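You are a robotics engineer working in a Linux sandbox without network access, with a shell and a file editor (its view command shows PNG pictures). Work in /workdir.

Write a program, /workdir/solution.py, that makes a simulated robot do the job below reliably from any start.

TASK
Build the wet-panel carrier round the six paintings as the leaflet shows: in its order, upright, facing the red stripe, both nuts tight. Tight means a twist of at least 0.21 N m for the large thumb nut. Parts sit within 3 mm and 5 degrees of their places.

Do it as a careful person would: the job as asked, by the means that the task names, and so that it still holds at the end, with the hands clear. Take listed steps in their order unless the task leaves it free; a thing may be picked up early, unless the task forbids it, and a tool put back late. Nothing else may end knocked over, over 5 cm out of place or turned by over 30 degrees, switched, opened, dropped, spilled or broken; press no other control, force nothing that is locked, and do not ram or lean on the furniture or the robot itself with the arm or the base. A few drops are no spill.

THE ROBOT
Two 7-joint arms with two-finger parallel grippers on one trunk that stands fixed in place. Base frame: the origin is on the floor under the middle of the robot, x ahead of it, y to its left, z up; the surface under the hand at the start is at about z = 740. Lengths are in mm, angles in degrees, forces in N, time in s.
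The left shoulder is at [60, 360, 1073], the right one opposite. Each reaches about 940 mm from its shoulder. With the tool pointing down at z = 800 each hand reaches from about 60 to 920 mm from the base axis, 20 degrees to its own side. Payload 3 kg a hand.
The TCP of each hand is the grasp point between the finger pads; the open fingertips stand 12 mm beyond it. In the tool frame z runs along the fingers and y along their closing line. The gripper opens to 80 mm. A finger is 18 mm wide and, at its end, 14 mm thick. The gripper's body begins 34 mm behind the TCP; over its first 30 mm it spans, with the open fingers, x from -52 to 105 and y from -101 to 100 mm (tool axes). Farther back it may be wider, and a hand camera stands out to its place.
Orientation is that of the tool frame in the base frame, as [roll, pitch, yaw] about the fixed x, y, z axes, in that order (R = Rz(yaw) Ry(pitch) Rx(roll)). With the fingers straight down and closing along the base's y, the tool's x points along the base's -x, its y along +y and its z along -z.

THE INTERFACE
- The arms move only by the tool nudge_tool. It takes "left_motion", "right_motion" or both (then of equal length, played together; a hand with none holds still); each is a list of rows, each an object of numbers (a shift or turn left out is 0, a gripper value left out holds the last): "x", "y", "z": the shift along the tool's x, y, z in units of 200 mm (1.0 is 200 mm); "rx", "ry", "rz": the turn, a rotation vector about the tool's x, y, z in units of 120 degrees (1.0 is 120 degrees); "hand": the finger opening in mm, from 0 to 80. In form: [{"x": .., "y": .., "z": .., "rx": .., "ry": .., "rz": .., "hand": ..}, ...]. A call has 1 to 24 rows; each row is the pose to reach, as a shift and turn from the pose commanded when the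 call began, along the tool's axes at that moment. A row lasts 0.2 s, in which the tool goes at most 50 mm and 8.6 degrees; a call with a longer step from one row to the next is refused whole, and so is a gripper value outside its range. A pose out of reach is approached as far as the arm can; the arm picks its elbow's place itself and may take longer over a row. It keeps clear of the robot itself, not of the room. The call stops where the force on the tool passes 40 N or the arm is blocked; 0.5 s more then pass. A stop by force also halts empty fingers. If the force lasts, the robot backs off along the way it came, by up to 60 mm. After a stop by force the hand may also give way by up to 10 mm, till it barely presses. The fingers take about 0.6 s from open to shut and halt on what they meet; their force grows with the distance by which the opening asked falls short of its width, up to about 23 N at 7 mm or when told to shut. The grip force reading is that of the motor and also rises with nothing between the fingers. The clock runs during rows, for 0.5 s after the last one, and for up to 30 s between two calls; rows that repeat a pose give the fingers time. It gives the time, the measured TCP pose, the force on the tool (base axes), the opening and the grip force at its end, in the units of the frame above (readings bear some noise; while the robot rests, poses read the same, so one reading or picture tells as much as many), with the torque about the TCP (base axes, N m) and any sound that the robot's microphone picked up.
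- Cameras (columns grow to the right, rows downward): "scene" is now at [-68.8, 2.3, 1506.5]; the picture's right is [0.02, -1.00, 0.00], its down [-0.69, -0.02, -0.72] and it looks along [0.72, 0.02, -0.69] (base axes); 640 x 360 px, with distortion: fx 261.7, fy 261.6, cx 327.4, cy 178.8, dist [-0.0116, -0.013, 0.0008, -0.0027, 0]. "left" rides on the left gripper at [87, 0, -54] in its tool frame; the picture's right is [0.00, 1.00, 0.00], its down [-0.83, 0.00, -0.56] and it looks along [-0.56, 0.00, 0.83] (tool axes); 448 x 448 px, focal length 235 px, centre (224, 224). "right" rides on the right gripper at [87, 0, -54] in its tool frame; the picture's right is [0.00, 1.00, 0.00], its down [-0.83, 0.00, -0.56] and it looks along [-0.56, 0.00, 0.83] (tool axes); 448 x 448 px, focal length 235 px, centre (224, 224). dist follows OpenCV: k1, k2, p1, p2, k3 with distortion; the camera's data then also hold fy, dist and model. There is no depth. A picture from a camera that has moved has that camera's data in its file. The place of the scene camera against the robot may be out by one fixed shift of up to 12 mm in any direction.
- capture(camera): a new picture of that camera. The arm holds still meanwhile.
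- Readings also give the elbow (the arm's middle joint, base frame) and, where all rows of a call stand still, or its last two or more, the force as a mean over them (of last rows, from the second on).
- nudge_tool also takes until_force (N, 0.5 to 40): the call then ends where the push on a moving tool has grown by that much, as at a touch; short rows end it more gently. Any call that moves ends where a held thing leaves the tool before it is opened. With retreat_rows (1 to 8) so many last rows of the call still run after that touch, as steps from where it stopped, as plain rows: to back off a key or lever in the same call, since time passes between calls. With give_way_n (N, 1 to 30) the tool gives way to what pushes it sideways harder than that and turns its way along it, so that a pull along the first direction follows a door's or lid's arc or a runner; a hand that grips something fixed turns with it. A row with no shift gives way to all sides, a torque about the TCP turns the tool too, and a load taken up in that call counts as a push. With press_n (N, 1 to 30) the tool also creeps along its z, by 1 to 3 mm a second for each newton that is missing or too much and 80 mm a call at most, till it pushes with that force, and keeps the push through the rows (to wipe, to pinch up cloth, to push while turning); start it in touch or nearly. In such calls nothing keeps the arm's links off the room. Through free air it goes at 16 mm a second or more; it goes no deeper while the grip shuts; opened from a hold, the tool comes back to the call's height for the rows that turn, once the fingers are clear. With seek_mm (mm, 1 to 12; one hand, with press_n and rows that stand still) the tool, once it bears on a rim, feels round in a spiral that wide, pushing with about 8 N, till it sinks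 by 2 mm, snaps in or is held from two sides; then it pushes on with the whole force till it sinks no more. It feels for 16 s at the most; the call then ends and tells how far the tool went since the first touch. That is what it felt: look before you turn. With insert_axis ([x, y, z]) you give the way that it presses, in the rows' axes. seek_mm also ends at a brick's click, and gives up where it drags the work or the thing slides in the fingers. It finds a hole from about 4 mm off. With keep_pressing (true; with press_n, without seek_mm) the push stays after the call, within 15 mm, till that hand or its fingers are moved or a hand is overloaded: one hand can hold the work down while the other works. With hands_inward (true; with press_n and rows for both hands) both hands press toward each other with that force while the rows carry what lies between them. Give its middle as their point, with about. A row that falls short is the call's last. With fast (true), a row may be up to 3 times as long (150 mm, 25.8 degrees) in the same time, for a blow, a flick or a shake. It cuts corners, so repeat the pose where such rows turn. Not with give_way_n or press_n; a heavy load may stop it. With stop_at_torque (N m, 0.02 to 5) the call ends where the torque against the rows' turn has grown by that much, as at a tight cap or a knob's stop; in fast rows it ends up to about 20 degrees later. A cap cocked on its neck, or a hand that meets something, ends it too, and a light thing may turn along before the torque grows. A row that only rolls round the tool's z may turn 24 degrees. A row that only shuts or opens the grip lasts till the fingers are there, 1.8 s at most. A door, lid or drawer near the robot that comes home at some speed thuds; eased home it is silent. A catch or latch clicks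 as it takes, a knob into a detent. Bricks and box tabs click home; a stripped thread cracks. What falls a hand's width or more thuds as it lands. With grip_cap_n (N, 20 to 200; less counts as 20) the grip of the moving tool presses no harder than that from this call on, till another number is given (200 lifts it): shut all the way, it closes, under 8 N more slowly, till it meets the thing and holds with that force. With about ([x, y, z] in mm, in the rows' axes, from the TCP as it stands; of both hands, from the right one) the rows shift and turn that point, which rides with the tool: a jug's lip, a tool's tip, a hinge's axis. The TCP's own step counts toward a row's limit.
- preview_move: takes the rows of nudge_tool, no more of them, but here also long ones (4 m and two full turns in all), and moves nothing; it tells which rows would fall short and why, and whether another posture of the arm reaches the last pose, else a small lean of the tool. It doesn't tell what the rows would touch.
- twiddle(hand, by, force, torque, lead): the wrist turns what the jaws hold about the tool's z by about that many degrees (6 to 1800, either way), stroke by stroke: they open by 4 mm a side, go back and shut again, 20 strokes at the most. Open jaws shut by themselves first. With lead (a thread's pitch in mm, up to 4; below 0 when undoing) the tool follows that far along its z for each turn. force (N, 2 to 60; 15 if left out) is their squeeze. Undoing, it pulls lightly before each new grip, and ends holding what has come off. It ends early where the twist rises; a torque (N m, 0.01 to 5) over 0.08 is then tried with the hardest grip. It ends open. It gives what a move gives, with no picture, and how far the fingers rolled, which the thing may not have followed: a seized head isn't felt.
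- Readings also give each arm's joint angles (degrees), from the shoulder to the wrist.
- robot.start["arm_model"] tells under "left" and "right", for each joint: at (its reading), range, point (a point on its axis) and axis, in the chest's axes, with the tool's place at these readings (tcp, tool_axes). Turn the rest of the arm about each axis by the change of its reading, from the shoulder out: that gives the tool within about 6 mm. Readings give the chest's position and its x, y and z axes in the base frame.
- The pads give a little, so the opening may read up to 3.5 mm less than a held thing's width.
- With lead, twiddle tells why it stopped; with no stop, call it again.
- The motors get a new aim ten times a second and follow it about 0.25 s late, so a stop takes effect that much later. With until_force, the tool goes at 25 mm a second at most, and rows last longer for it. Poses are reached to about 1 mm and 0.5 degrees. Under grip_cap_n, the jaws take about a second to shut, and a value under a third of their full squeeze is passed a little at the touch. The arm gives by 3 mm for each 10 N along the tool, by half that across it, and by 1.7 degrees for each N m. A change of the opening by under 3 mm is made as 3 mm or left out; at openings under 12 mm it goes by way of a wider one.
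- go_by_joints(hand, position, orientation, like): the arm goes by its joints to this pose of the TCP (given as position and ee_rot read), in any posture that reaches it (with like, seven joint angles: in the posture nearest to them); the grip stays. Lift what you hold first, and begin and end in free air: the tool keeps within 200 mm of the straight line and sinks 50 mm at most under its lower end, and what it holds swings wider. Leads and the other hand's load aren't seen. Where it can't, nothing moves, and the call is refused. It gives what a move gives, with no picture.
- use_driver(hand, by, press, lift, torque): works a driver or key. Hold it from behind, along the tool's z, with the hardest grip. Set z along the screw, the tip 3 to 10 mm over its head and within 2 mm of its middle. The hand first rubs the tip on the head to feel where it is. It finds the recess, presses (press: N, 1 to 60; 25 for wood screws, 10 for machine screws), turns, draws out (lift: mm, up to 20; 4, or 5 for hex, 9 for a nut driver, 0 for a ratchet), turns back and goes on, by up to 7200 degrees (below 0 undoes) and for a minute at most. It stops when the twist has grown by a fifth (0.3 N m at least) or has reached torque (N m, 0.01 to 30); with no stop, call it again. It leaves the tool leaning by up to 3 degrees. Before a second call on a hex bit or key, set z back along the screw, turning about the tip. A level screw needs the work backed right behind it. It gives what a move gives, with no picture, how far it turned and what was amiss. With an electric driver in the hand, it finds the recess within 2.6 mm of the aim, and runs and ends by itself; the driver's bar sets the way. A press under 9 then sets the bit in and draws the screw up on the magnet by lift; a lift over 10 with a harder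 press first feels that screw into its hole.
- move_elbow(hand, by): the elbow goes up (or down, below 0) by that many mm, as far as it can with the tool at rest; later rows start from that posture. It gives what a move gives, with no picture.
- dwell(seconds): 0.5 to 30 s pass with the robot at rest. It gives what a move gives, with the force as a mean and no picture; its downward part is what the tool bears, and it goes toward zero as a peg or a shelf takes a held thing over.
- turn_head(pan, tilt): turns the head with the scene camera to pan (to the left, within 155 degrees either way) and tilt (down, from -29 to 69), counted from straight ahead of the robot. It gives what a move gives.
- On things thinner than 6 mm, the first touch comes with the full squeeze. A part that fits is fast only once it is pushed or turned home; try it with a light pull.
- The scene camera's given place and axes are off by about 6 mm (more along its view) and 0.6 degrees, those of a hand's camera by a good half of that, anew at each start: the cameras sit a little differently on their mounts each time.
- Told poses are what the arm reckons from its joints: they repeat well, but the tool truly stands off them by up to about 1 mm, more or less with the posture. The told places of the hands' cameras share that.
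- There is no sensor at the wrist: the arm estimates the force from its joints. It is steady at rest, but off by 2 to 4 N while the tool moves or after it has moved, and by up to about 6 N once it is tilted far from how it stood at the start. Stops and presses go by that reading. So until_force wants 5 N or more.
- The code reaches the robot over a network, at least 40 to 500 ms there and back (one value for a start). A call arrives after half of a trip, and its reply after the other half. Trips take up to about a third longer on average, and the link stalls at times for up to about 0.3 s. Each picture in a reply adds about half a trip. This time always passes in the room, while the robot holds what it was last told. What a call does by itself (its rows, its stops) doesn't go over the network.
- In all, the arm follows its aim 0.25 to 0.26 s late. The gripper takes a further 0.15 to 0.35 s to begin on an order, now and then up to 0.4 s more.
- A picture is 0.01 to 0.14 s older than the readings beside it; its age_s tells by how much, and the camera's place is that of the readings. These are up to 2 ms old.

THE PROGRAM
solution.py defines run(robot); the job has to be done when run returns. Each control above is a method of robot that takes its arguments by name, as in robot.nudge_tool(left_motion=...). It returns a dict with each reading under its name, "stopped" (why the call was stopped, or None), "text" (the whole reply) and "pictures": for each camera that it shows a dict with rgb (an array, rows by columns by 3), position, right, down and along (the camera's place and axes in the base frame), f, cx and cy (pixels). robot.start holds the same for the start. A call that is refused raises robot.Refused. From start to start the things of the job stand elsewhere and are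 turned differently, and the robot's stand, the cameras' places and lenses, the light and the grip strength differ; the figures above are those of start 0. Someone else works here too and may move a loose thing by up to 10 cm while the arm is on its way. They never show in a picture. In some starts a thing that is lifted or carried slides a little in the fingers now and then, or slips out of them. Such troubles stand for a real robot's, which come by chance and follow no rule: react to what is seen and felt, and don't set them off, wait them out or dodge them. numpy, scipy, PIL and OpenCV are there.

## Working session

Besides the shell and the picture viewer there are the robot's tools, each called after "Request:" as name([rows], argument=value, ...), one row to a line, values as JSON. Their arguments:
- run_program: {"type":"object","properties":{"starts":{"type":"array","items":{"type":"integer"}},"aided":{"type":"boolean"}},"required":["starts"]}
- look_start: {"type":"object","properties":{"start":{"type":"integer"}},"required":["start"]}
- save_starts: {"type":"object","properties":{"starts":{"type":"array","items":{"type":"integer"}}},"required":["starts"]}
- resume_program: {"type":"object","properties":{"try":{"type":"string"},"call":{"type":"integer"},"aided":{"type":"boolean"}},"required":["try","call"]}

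Start 0 reads:
t: 0.0
left_position: [341.1, 671.9, 1051.7]
left_ee_rot: [-180.0, 0.0, 179.9]
left_contact_force: [0.0, 0.0, 0.0]
left_moment: [0.0, 0.0, 0.0]
left_finger_gap: 80.0
left_gripper_force: 0.0
left_joint angles: [-48.0, -20.9, 0.0, 143.7, 0.0, 57.2, -48.0]
left_elbow: [35.9, 334.0, 1398.0]
right_position: [592.3, -164.5, 1011.0]
right_ee_rot: [-180.0, 0.1, 179.9]
right_contact_force: [0.0, 0.0, 0.0]
right_moment: [0.0, 0.0, 0.0]
right_finger_gap: 80.0
right_gripper_force: 0.2
right_joint angles: [15.0, 6.9, 5.3, 119.1, -0.8, 53.9, 20.8]
right_elbow: [173.2, -322.0, 1377.0]
chest position: [-0.1, -0.2, 1073.1]
chest axes: [[1.0, -0.0002, 0.0], [0.0002, 1.0, 0.0], [0.0, 0.0, 1.0]]
head pan, tilt: [1.4, 43.7]
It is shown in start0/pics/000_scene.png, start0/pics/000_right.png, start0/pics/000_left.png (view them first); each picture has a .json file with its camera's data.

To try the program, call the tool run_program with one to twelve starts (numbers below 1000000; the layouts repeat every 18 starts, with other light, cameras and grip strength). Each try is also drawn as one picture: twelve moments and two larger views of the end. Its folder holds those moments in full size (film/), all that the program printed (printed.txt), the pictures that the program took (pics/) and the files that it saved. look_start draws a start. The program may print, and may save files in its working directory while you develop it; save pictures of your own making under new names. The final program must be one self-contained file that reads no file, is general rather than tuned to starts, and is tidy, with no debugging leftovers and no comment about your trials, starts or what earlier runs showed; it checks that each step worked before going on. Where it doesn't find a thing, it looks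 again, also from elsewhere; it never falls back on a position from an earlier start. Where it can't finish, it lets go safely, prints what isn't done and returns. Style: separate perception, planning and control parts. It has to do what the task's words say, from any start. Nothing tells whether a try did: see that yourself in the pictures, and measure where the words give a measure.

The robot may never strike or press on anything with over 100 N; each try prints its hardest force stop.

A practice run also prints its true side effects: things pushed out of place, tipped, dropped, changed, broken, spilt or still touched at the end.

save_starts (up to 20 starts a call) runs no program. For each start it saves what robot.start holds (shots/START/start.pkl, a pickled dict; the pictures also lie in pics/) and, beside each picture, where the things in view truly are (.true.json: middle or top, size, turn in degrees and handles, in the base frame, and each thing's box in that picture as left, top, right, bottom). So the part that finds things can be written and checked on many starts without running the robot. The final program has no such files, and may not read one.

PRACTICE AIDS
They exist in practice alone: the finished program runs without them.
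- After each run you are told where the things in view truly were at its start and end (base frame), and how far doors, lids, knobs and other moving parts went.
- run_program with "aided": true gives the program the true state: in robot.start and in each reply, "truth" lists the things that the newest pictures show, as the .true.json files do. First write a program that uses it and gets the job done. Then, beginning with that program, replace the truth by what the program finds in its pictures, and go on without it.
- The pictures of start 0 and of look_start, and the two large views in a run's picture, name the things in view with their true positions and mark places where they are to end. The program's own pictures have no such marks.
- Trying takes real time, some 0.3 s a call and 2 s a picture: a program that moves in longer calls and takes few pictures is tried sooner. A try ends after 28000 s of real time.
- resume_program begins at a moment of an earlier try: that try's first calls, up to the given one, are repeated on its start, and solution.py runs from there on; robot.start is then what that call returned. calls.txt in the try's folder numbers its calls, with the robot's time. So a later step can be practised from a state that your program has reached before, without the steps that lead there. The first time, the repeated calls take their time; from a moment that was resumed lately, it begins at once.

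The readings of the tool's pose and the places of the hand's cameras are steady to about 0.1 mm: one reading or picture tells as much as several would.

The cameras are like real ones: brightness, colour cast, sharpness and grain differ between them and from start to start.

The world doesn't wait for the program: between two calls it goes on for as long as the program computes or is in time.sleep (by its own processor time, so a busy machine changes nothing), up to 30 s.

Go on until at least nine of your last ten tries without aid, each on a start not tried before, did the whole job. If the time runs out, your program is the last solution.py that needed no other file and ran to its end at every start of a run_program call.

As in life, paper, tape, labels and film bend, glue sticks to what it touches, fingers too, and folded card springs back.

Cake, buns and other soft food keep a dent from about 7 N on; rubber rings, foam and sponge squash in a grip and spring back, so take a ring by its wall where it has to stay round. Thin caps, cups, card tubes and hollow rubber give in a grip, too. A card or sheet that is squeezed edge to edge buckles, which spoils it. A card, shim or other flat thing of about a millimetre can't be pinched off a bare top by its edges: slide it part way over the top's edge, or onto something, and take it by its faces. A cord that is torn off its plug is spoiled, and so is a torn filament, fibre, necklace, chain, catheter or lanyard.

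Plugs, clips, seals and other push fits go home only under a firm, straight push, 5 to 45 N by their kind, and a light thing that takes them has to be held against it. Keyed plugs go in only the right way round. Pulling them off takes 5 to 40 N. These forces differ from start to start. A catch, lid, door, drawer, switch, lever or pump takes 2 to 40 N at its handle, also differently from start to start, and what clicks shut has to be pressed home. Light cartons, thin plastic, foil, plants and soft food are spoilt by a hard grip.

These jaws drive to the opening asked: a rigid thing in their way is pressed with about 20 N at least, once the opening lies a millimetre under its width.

```bash
cd /workdir; ls -laR . | head -50; for f in start0/pics/*.json; do echo $f; cat $f; echo; done; nproc; free -g; python3 -c "import cv2, scipy, numpy; print(cv2.__version__, scipy.__version__, numpy.__version__)"
```

```text
.:
total 16
drwxr-xr-x  4 agent agent 4096 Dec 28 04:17 .
drwxr-xr-x 22 root  root  4096 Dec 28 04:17 ..
drwxr-xr-x  2 agent agent 4096 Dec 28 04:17 pics
drwxr-xr-x  3 agent agent 4096 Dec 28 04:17 start0

./pics:
total 8
drwxr-xr-x 2 agent agent 4096 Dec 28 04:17 .
drwxr-xr-x 4 agent agent 4096 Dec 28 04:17 ..

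./start0:
total 12
drwxr-xr-x 3 agent agent 4096 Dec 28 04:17 .
drwxr-xr-x 4 agent agent 4096 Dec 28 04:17 ..
drwxr-xr-x 2 agent agent 4096 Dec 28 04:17 pics

./start0/pics:
total 1020
drwxr-xr-x 2 agent agent   4096 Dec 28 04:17 .
drwxr-xr-x 3 agent agent   4096 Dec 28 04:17 ..
-rw-r--r-- 1 agent agent    195 Jan  1  1970 000_left.json
-rw-r--r-- 1 agent agent 313342 Jan  1  1970 000_left.png
-rw-r--r-- 1 agent agent    196 Jan  1  1970 000_right.json
-rw-r--r-- 1 agent agent 321907 Jan  1  1970 000_right.png
-rw-r--r-- 1 agent agent    273 Jan  1  1970 000_scene.json
-rw-r--r-- 1 agent agent 381397 Jan  1  1970 000_scene.png
start0/pics/000_left.json
{"position": [254.7, 671.9, 1105.9], "right": [0.0018, 1.0, -0.0007], "down": [0.8274, -0.0011, 0.5616], "along": [0.5616, -0.0015, -0.8274], "f": 234.8, "cx": 224.0, "cy": 224.0, "age_s": 0.021}
start0/pics/000_right.json
{"position": [505.9, -164.7, 1064.4], "right": [0.0022, 1.0, -0.0005], "down": [0.8268, -0.0016, 0.5625], "along": [0.5625, -0.0017, -0.8268], "f": 234.8, "cx": 224.0, "cy": 224.0, "age_s": 0.026}
start0/pics/000_scene.json
{"position": [-68.8, 2.3, 1506.5], "right": [0.0241, -0.9997, 0.0], "down": [-0.6909, -0.0166, -0.7227], "along": [0.7225, 0.0174, -0.6911], "f": 261.7, "cx": 327.4, "cy": 178.8, "fy": 261.6, "dist": [-0.0116, -0.013, 0.0008, -0.0027, 0], "model": "radial", "age_s": 0.022}
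2
               total        used        free      shared  buff/cache   available
Mem:               3           0           3           0           0           3
Swap:              0           0           0
4.12.0 1.16.1 2.3.5
```

View /workdir/start0/pics/000_scene.png

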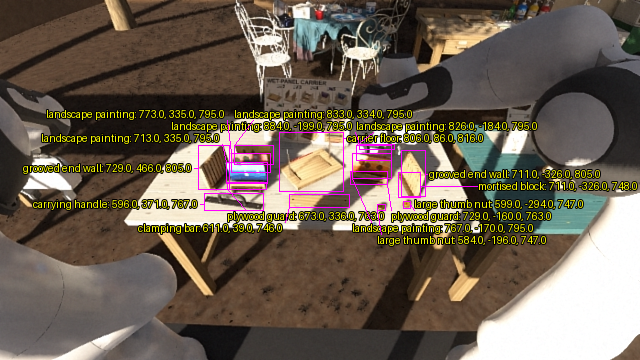

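View /workdir/start0/pics/000_right.png

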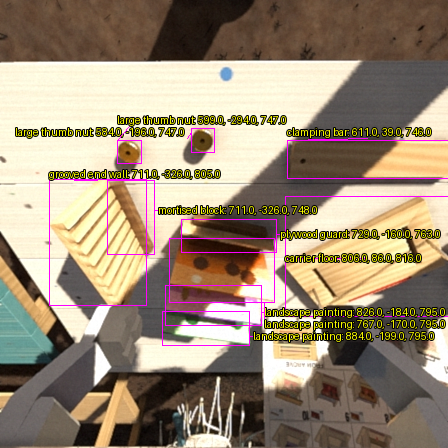

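View /workdir/start0/pics/000_left.png

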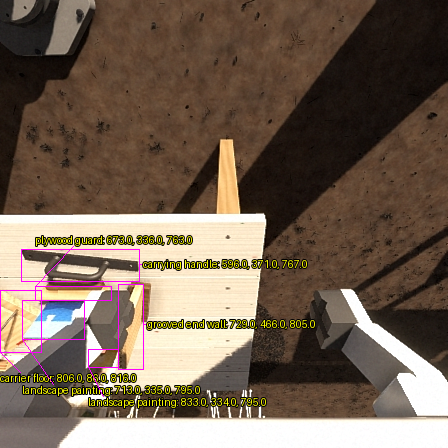

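Request:
save_starts(starts=[0,1,2,3,4,5,6,7,8,9,10,11,12,13,14,15,16,17])

```text
shots/0: start.pkl, pics/000_scene.true.json, pics/000_right.true.json, pics/000_left.true.json
shots/1: start.pkl, pics/000_scene.true.json, pics/000_right.true.json, pics/000_left.true.json
shots/2: start.pkl, pics/000_scene.true.json, pics/000_right.true.json, pics/000_left.true.json
shots/3: start.pkl, pics/000_scene.true.json, pics/000_right.true.json, pics/000_left.true.json
shots/4: start.pkl, pics/000_scene.true.json, pics/000_right.true.json, pics/000_left.true.json
shots/5: start.pkl, pics/000_scene.true.json, pics/000_right.true.json, pics/000_left.true.json
shots/6: start.pkl, pics/000_scene.true.json, pics/000_right.true.json, pics/000_left.true.json
shots/7: start.pkl, pics/000_scene.true.json, pics/000_right.true.json, pics/000_left.true.json
shots/8: start.pkl, pics/000_scene.true.json, pics/000_right.true.json, pics/000_left.true.json
shots/9: start.pkl, pics/000_scene.true.json, pics/000_right.true.json, pics/000_left.true.json
shots/10: start.pkl, pics/000_scene.true.json, pics/000_right.true.json, pics/000_left.true.json
shots/11: start.pkl, pics/000_scene.true.json, pics/000_right.true.json, pics/000_left.true.json
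shots/12: start.pkl, pics/000_scene.true.json, pics/000_right.true.json, pics/000_left.true.json
shots/13: start.pkl, pics/000_scene.true.json, pics/000_right.true.json, pics/000_left.true.json
shots/14: start.pkl, pics/000_scene.true.json, pics/000_right.true.json, pics/000_left.true.json
shots/15: start.pkl, pics/000_scene.true.json, pics/000_right.true.json, pics/000_left.true.json
shots/16: start.pkl, pics/000_scene.true.json, pics/000_right.true.json, pics/000_left.true.json
shots/17: start.pkl, pics/000_scene.true.json, pics/000_right.true.json, pics/000_left.true.json
```

Request:
look_start(start=1)

```text
t: 0.0
left_position: [330.0, 681.5, 986.6]
left_ee_rot: [180.0, 0.0, 180.0]
left_contact_force: [0.0, 0.0, 0.0]
left_moment: [0.0, 0.0, 0.0]
left_finger_gap: 79.9
left_gripper_force: 0.1
left_joint angles: [-51.1, -15.1, 1.1, 148.8, 0.4, 46.2, -50.3]
left_elbow: [59.9, 357.0, 1400.0]
right_position: [552.9, -154.6, 1039.9]
right_ee_rot: [180.0, 0.0, 180.0]
right_contact_force: [0.0, 0.0, 0.0]
right_moment: [0.0, 0.0, 0.0]
right_finger_gap: 79.9
right_gripper_force: 0.1
right_joint angles: [18.7, -0.4, 4.0, 123.8, 0.0, 56.6, 22.6]
right_elbow: [133.9, -329.0, 1390.0]
chest position: [0.1, -0.1, 1072.7]
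chest axes: [[1.0, -0.0002, 0.0], [0.0002, 1.0, 0.0], [0.0, 0.0, 1.0]]
head pan, tilt: [2.9, 46.6]
pictures: runs/002_start1/pics/000_scene.png, runs/002_start1/pics/000_right.png, runs/002_start1/pics/000_left.png
```

```bash
cd /workdir; ls -R shots/0 runs; cat shots/0/pics/000_scene.true.json; echo; python3 -c "
import pickle
s=pickle.load(open('shots/0/start.pkl','rb'))
for k,v in s.items():
    if k=='pictures':
        for c,p in v.items(): print(c,{a:(b if a!='rgb' else b.shape) for a,b in p.items()})
    else: print(k,repr(v))
"
```

```text
runs:
002_start1

runs/002_start1:
pics

runs/002_start1/pics:
000_left.json
000_left.png
000_right.json
000_right.png
000_scene.json
000_scene.png

shots/0:
pics
start.pkl

shots/0/pics:
000_left.json
000_left.png
000_left.true.json
000_right.json
000_right.png
000_right.true.json
000_scene.json
000_scene.png
000_scene.true.json
{"time_s": 0.0, "things": [{"name": "carrier floor", "centre": [806.0, 86.0, 816.0], "size": [232.0, 166.0, 153.0], "yaw": 127.0, "tilt": 0, "foot_top_z": [740.0, 893.0], "box": [279, 132, 343, 191]}, {"name": "grooved end wall", "centre": [729.0, 466.0, 805.0], "size": [16.0, 152.0, 117.0], "yaw": -104.0, "tilt": 0, "foot_top_z": [747.0, 864.0], "box": [198, 145, 229, 189]}, {"name": "plywood guard", "centre": [673.0, 336.0, 763.0], "size": [150.0, 4.0, 36.0], "yaw": -91.0, "tilt": 0, "foot_top_z": [745.0, 781.0], "box": [227, 182, 266, 189]}, {"name": "grooved end wall", "centre": [711.0, -326.0, 805.0], "size": [16.0, 152.0, 117.0], "yaw": 100.0, "tilt": 0, "foot_top_z": [747.0, 864.0], "box": [401, 150, 425, 196]}, {"name": "plywood guard", "centre": [729.0, -160.0, 763.0], "size": [150.0, 4.0, 36.0], "yaw": -104.0, "tilt": 0, "foot_top_z": [745.0, 781.0], "box": [350, 171, 387, 184]}, {"name":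 "landscape painting", "centre": [826.0, -184.0, 795.0], "size": [150.0, 4.0, 100.0], "yaw": -104.0, "tilt": 0, "foot_top_z": [745.0, 845.0], "box": [356, 145, 391, 160]}, {"name": "landscape painting", "centre": [713.0, 335.0, 795.0], "size": [150.0, 4.0, 100.0], "yaw": -91.0, "tilt": 0, "foot_top_z": [745.0, 845.0], "box": [226, 162, 267, 183]}, {"name": "landscape painting", "centre": [884.0, -199.0, 795.0], "size": [150.0, 4.0, 100.0], "yaw": -104.0, "tilt": 0, "foot_top_z": [745.0, 845.0], "box": [359, 144, 394, 149]}, {"name": "landscape painting", "centre": [833.0, 334.0, 795.0], "size": [150.0, 4.0, 100.0], "yaw": -91.0, "tilt": 0, "foot_top_z": [745.0, 845.0], "box": [234, 145, 273, 164]}, {"name": "landscape painting", "centre": [767.0, -170.0, 795.0], "size": [150.0, 4.0, 100.0], "yaw": -104.0, "tilt": 0, "foot_top_z": [745.0, 845.0], "box": [352, 153, 391, 178]}, {"name": "landscape painting", "centre": [773.0, 335.0, 795.0], "size": [150.0, 4.0, 100.0], "yaw": -91.0, "tilt": 0, "foot_top_z": [745.0, 845.0], "box": [231, 153, 270, 172]}, {"name": "clamping bar", "centre": [611.0, 39.0, 746.0], "size": [232.0, 48.0, 12.0], "yaw": 90.0, "tilt": 0, "foot_top_z": [740.0, 752.0], "box": [289, 194, 349, 207]}, {"name": "carrying handle", "centre": [596.0, 371.0, 767.0], "size": [232.0, 26.0, 55.0], "yaw": 81.0, "tilt": 0, "foot_top_z": [740.0, 795.0], "box": [204, 193, 263, 210]}, {"name": "large thumb nut", "centre": [584.0, -196.0, 747.0], "size": [28.0, 28.0, 14.0], "yaw": 55.0, "tilt": 0, "foot_top_z": [740.0, 754.0], "box": [377, 204, 385, 210]}, {"name": "large thumb nut", "centre": [599.0, -294.0, 747.0], "size": [28.0, 28.0, 14.0], "yaw": -66.0, "tilt": 0, "foot_top_z": [740.0, 754.0], "box": [403, 201, 410, 208]}, {"name": "mortised block", "centre": [711.0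, -326.0, 748.0], "size": [44.0, 130.0, 16.0], "yaw": -80.0, "tilt": 0, "foot_top_z": [740.0, 756.0], "box": [398, 172, 420, 197]}]}
stopped None
text 't: 0.0\nleft_position: [341.1, 671.9, 1051.7]\nleft_ee_rot: [-180.0, 0.0, 179.9]\nleft_contact_force: [0.0, 0.0, 0.0]\nleft_moment: [0.0, 0.0, 0.0]\nleft_finger_gap: 80.0\nleft_gripper_force: 0.0\nleft_joint angles: [-48.0, -20.9, 0.0, 143.7, 0.0, 57.2, -48.0]\nleft_elbow: [35.9, 334.0, 1398.0]\nright_position: [592.3, -164.5, 1011.0]\nright_ee_rot: [-180.0, 0.1, 179.9]\nright_contact_force: [0.0, 0.0, 0.0]\nright_moment: [0.0, 0.0, 0.0]\nright_finger_gap: 80.0\nright_gripper_force: 0.2\nright_joint angles: [15.0, 6.9, 5.3, 119.1, -0.8, 53.9, 20.8]\nright_elbow: [173.2, -322.0, 1377.0]\nchest position: [-0.1, -0.2, 1073.1]\nchest axes: [[1.0, -0.0002, 0.0], [0.0002, 1.0, 0.0], [0.0, 0.0, 1.0]]\nhead pan, tilt: [1.4, 43.7]'
t 0.0
left_position [341.1, 671.9, 1051.7]
left_ee_rot [-180.0, 0.0, 179.9]
left_contact_force [0.0, 0.0, 0.0]
left_moment [0.0, 0.0, 0.0]
left_finger_gap 80.0
left_gripper_force 0.0
left_joint angles [-48.0, -20.9, 0.0, 143.7, 0.0, 57.2, -48.0]
left_elbow [35.9, 334.0, 1398.0]
right_position [592.3, -164.5, 1011.0]
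right_ee_rot [-180.0, 0.1, 179.9]
right_contact_force [0.0, 0.0, 0.0]
right_moment [0.0, 0.0, 0.0]
right_finger_gap 80.0
right_gripper_force 0.2
right_joint angles [15.0, 6.9, 5.3, 119.1, -0.8, 53.9, 20.8]
right_elbow [173.2, -322.0, 1377.0]
chest position [-0.1, -0.2, 1073.1]
chest axes [[1.0, -0.0002, 0.0], [0.0002, 1.0, 0.0], [0.0, 0.0, 1.0]]
head pan, tilt [1.4, 43.7]
scene {'position': array([ -68.8,    2.3, 1506.5]), 'right': array([ 0.0241, -0.9997,  0.    ]), 'down': array([-0.6909, -0.0166, -0.7227]), 'along': array([ 0.7225,  0.0174, -0.6911]), 'f': 261.7, 'cx': 327.4, 'cy': 178.8, 'fy': 261.6, 'dist': array([-0.0116, -0.013 ,  0.0008, -0.0027,  0.    ]), 'model': 'radial', 'age_s': 0.022, 'rgb': (360, 640, 3)}
right {'position': array([ 505.9, -164.7, 1064.4]), 'right': array([ 2.2e-03,  1.0e+00, -5.0e-04]), 'down': array([ 0.8268, -0.0016,  0.5625]), 'along': array([ 0.5625, -0.0017, -0.8268]), 'f': 234.8, 'cx': 224.0, 'cy': 224.0, 'age_s': 0.026, 'rgb': (448, 448, 3)}
left {'position': array([ 254.7,  671.9, 1105.9]), 'right': array([ 1.8e-03,  1.0e+00, -7.0e-04]), 'down': array([ 0.8274, -0.0011,  0.5616]), 'along': array([ 0.5616, -0.0015, -0.8274]), 'f': 234.8, 'cx': 224.0, 'cy': 224.0, 'age_s': 0.021, 'rgb': (448, 448, 3)}
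arm_model {'left': {'at': [-47.98, -20.88, 0.02, 143.71, -0.03, 57.18, -48.01], 'range': [[-164.0, 164.0], [-99.0, 99.0], [-164.0, 164.0], [6.0, 174.0], [-164.0, 164.0], [-33.0, 179.0], [-209.0, 119.0]], 'point': [[60.0, 360.0, 0.0], [60.0, 360.0, 0.0], [-15.4, 276.3, 295.2], [36.2, 333.6, 324.7], [282.2, 606.4, 185.8], [282.2, 606.4, 185.8], [341.1, 671.8, 78.8]], 'axis': [[0.0, 0.0, -1.0], [-0.7429, 0.6694, 0.0], [0.2386, 0.2648, -0.9343], [-0.7427, 0.6696, 0.0001], [-0.5626, -0.6241, 0.5422], [-0.7425, 0.6698, 0.0005], [0.0005, -0.0002, 1.0]], 'slides': [False, False, False, False, False, False, False], 'tcp': [341.1, 671.8, -21.2], 'tool_axes': [[-1.0, 0.0011, 0.0005], [0.0011, 1.0, 0.0002], [-0.0005, 0.0002, -1.0]]}, 'right': {'at': [15.0, 6.9, 5.29, 119.14, -0.79, 53.94, 20.8], 'range': [[-164.0, 164.0], [-99.0, 99.0], [-164.0, 164.0], [6.0, 174.0], [-164.0, 164.0], [-33.0, 179.0], [-209.0, 119.0]], 'point': [[60.0, -360.0, 0.0], [60.0, -360.0, 0.0], [96.7, -350.2, 313.7], [173.5, -321.7, 303.8], [509.8, -195.7, 144.8], [509.8, -195.7, 144.8], [592.2, -164.6, 37.9]], 'axis': [[0.0, 0.0, 1.0], [-0.2589, 0.9659, 0.0], [0.116, 0.0311, 0.9928], [-0.3462, 0.9381, 0.0111], [0.7567, 0.2862, -0.5878], [-0.3538, 0.9353, -0.0001], [0.0009, 0.0003, -1.0]], 'slides': [False, False, False, False, False, False, False], 'tcp': [592.3, -164.5, -62.1], 'tool_axes': [[-1.0, 0.0014, -0.0009], [0.0014, 1.0, 0.0003], [0.0009, 0.0003, -1.0]]}}
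```

View /workdir/runs/002_start1/pics/000_scene.png

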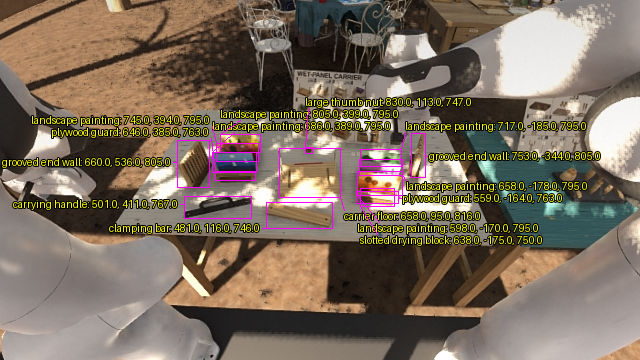

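```bash
cd /workdir; mkdir -p tmp; python3 -c "
from PIL import Image
import numpy as np
ims=[Image.open(f'shots/{i}/pics/000_scene.png').crop((140,40,500,260)).resize((720,440),Image.LANCZOS) for i in range(18)]
for k in range(3):
    M=Image.new('RGB',(1440,1320))
    for j in range(6):
        M.paste(ims[k*6+j],((j%2)*720,(j//2)*440))
    M.save(f'tmp/m{k}.png')
Image.open('shots/0/pics/000_right.png').resize((1120,1120),Image.LANCZOS).save('tmp/r0.png')
"
python3 - <<'E'
import json,glob
for i in range(18):
    seen={}
    for c in ['scene','left','right']:
        d=json.load(open(f'/workdir/shots/{i}/pics/000_{c}.true.json'))
        for t in d['things']:
            seen[(t['name'],tuple(t['centre']))]=t
    print('---',i)
    for k in sorted(seen):
        t=seen[k]
        print('  ',t['name'],t['centre'],t['size'],t['yaw'],t['tilt'],{a:b for a,b in t.items() if a not in('name','centre','size','yaw','tilt','box','foot_top_z')} or '')
    if i>=3: break
E
```

```text
--- 0
   carrier floor [806.0, 86.0, 816.0] [232.0, 166.0, 153.0] 127.0 0 
   carrying handle [596.0, 371.0, 767.0] [232.0, 26.0, 55.0] 81.0 0 
   clamping bar [611.0, 39.0, 746.0] [232.0, 48.0, 12.0] 90.0 0 
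   grooved end wall [711.0, -326.0, 805.0] [16.0, 152.0, 117.0] 100.0 0 
   grooved end wall [729.0, 466.0, 805.0] [16.0, 152.0, 117.0] -104.0 0 
   landscape painting [713.0, 335.0, 795.0] [150.0, 4.0, 100.0] -91.0 0 
   landscape painting [767.0, -170.0, 795.0] [150.0, 4.0, 100.0] -104.0 0 
   landscape painting [773.0, 335.0, 795.0] [150.0, 4.0, 100.0] -91.0 0 
   landscape painting [826.0, -184.0, 795.0] [150.0, 4.0, 100.0] -104.0 0 
   landscape painting [833.0, 334.0, 795.0] [150.0, 4.0, 100.0] -91.0 0 
   landscape painting [884.0, -199.0, 795.0] [150.0, 4.0, 100.0] -104.0 0 
   large thumb nut [584.0, -196.0, 747.0] [28.0, 28.0, 14.0] 55.0 0 
   large thumb nut [599.0, -294.0, 747.0] [28.0, 28.0, 14.0] -66.0 0 
   mortised block [711.0, -326.0, 748.0] [44.0, 130.0, 16.0] -80.0 0 
   plywood guard [673.0, 336.0, 763.0] [150.0, 4.0, 36.0] -91.0 0 
   plywood guard [729.0, -160.0, 763.0] [150.0, 4.0, 36.0] -104.0 0 
--- 1
   carrier floor [658.0, 95.0, 816.0] [232.0, 166.0, 153.0] 97.0 0 
   carrying handle [501.0, 411.0, 767.0] [232.0, 26.0, 55.0] -71.0 0 
   clamping bar [481.0, 116.0, 746.0] [232.0, 48.0, 12.0] 78.0 0 
   grooved end wall [660.0, 536.0, 805.0] [16.0, 152.0, 117.0] -95.0 0 
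   grooved end wall [753.0, -344.0, 805.0] [16.0, 152.0, 117.0] 73.0 0 
   landscape painting [598.0, -170.0, 795.0] [150.0, 4.0, 100.0] -98.0 0 
   landscape painting [658.0, -178.0, 795.0] [150.0, 4.0, 100.0] -98.0 0 
   landscape painting [686.0, 389.0, 795.0] [150.0, 4.0, 100.0] -85.0 0 
   landscape painting [717.0, -185.0, 795.0] [150.0, 4.0, 100.0] -98.0 0 
   landscape painting [745.0, 394.0, 795.0] [150.0, 4.0, 100.0] -85.0 0 
   landscape painting [805.0, 399.0, 795.0] [150.0, 4.0, 100.0] -85.0 0 
   large thumb nut [820.0, -162.0, 747.0] [28.0, 28.0, 14.0] 163.0 0 
   large thumb nut [830.0, 113.0, 747.0] [28.0, 28.0, 14.0] -69.0 0 
   plywood guard [559.0, -164.0, 763.0] [150.0, 4.0, 36.0] -98.0 0 
   plywood guard [646.0, 385.0, 763.0] [150.0, 4.0, 36.0] -85.0 0 
   slotted drying block [638.0, -175.0, 750.0] [120.0, 190.0, 20.0] -98.0 0 
--- 2
   carrier floor [723.0, 98.0, 816.0] [232.0, 166.0, 153.0] -75.0 0 
   carrying handle [536.0, 543.0, 767.0] [232.0, 26.0, 55.0] 96.0 0 
   clamping bar [561.0, 181.0, 746.0] [232.0, 48.0, 12.0] -96.0 0 
   grooved end wall [749.0, 513.0, 805.0] [16.0, 152.0, 117.0] -84.0 0 
   grooved end wall [795.0, -314.0, 805.0] [16.0, 152.0, 117.0] 79.0 0 
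   landscape painting [686.0, 384.0, 795.0] [150.0, 4.0, 100.0] -96.0 0 
   landscape painting [687.0, -179.0, 795.0] [150.0, 4.0, 100.0] -64.0 0 
   landscape painting [741.0, -153.0, 795.0] [150.0, 4.0, 100.0] -64.0 0 
   landscape painting [745.0, 377.0, 795.0] [150.0, 4.0, 100.0] -96.0 0 
   landscape painting [795.0, -127.0, 795.0] [150.0, 4.0, 100.0] -64.0 0 
   landscape painting [805.0, 371.0, 795.0] [150.0, 4.0, 100.0] -96.0 0 
   large thumb nut [514.0, 10.0, 747.0] [28.0, 28.0, 14.0] 165.0 0 
   large thumb nut [647.0, -348.0, 747.0] [28.0, 28.0, 14.0] 27.0 0 
   plywood guard [646.0, 388.0, 763.0] [150.0, 4.0, 36.0] -96.0 0 
   plywood guard [651.0, -197.0, 763.0] [150.0, 4.0, 36.0] -64.0 0 
   slotted drying block [723.0, -162.0, 750.0] [120.0, 190.0, 20.0] -64.0 0 
--- 3
   carrier floor [631.0, 11.0, 816.0] [232.0, 166.0, 153.0] 9.0 0 
   carrying handle [471.0, 300.0, 767.0] [232.0, 26.0, 55.0] 88.0 0 
   clamping bar [433.0, -4.0, 746.0] [232.0, 48.0, 12.0] -92.0 0 
   grooved end wall [513.0, -439.0, 805.0] [16.0, 152.0, 117.0] 66.0 0 
   grooved end wall [589.0, 406.0, 805.0] [16.0, 152.0, 117.0] -77.0 0 
   landscape painting [593.0, 230.0, 795.0] [150.0, 4.0, 100.0] -81.0 0 
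   landscape painting [607.0, -232.0, 795.0] [150.0, 4.0, 100.0] -81.0 0 
   landscape painting [652.0, 239.0, 795.0] [150.0, 4.0, 100.0] -81.0 0 
   landscape painting [666.0, -222.0, 795.0] [150.0, 4.0, 100.0] -81.0 0 
   landscape painting [712.0, 248.0, 795.0] [150.0, 4.0, 100.0] -81.0 0 
   landscape painting [725.0, -213.0, 795.0] [150.0, 4.0, 100.0] -81.0 0 
   large thumb nut [508.0, -143.0, 747.0] [28.0, 28.0, 14.0] 0.0 0 
   large thumb nut [629.0, -510.0, 747.0] [28.0, 28.0, 14.0] 38.0 0 
   plywood guard [553.0, 224.0, 763.0] [150.0, 4.0, 36.0] -81.0 0 
   plywood guard [567.0, -238.0, 763.0] [150.0, 4.0, 36.0] -81.0 0 
   slotted drying block [633.0, 236.0, 750.0] [120.0, 190.0, 20.0] -81.0 0 
```

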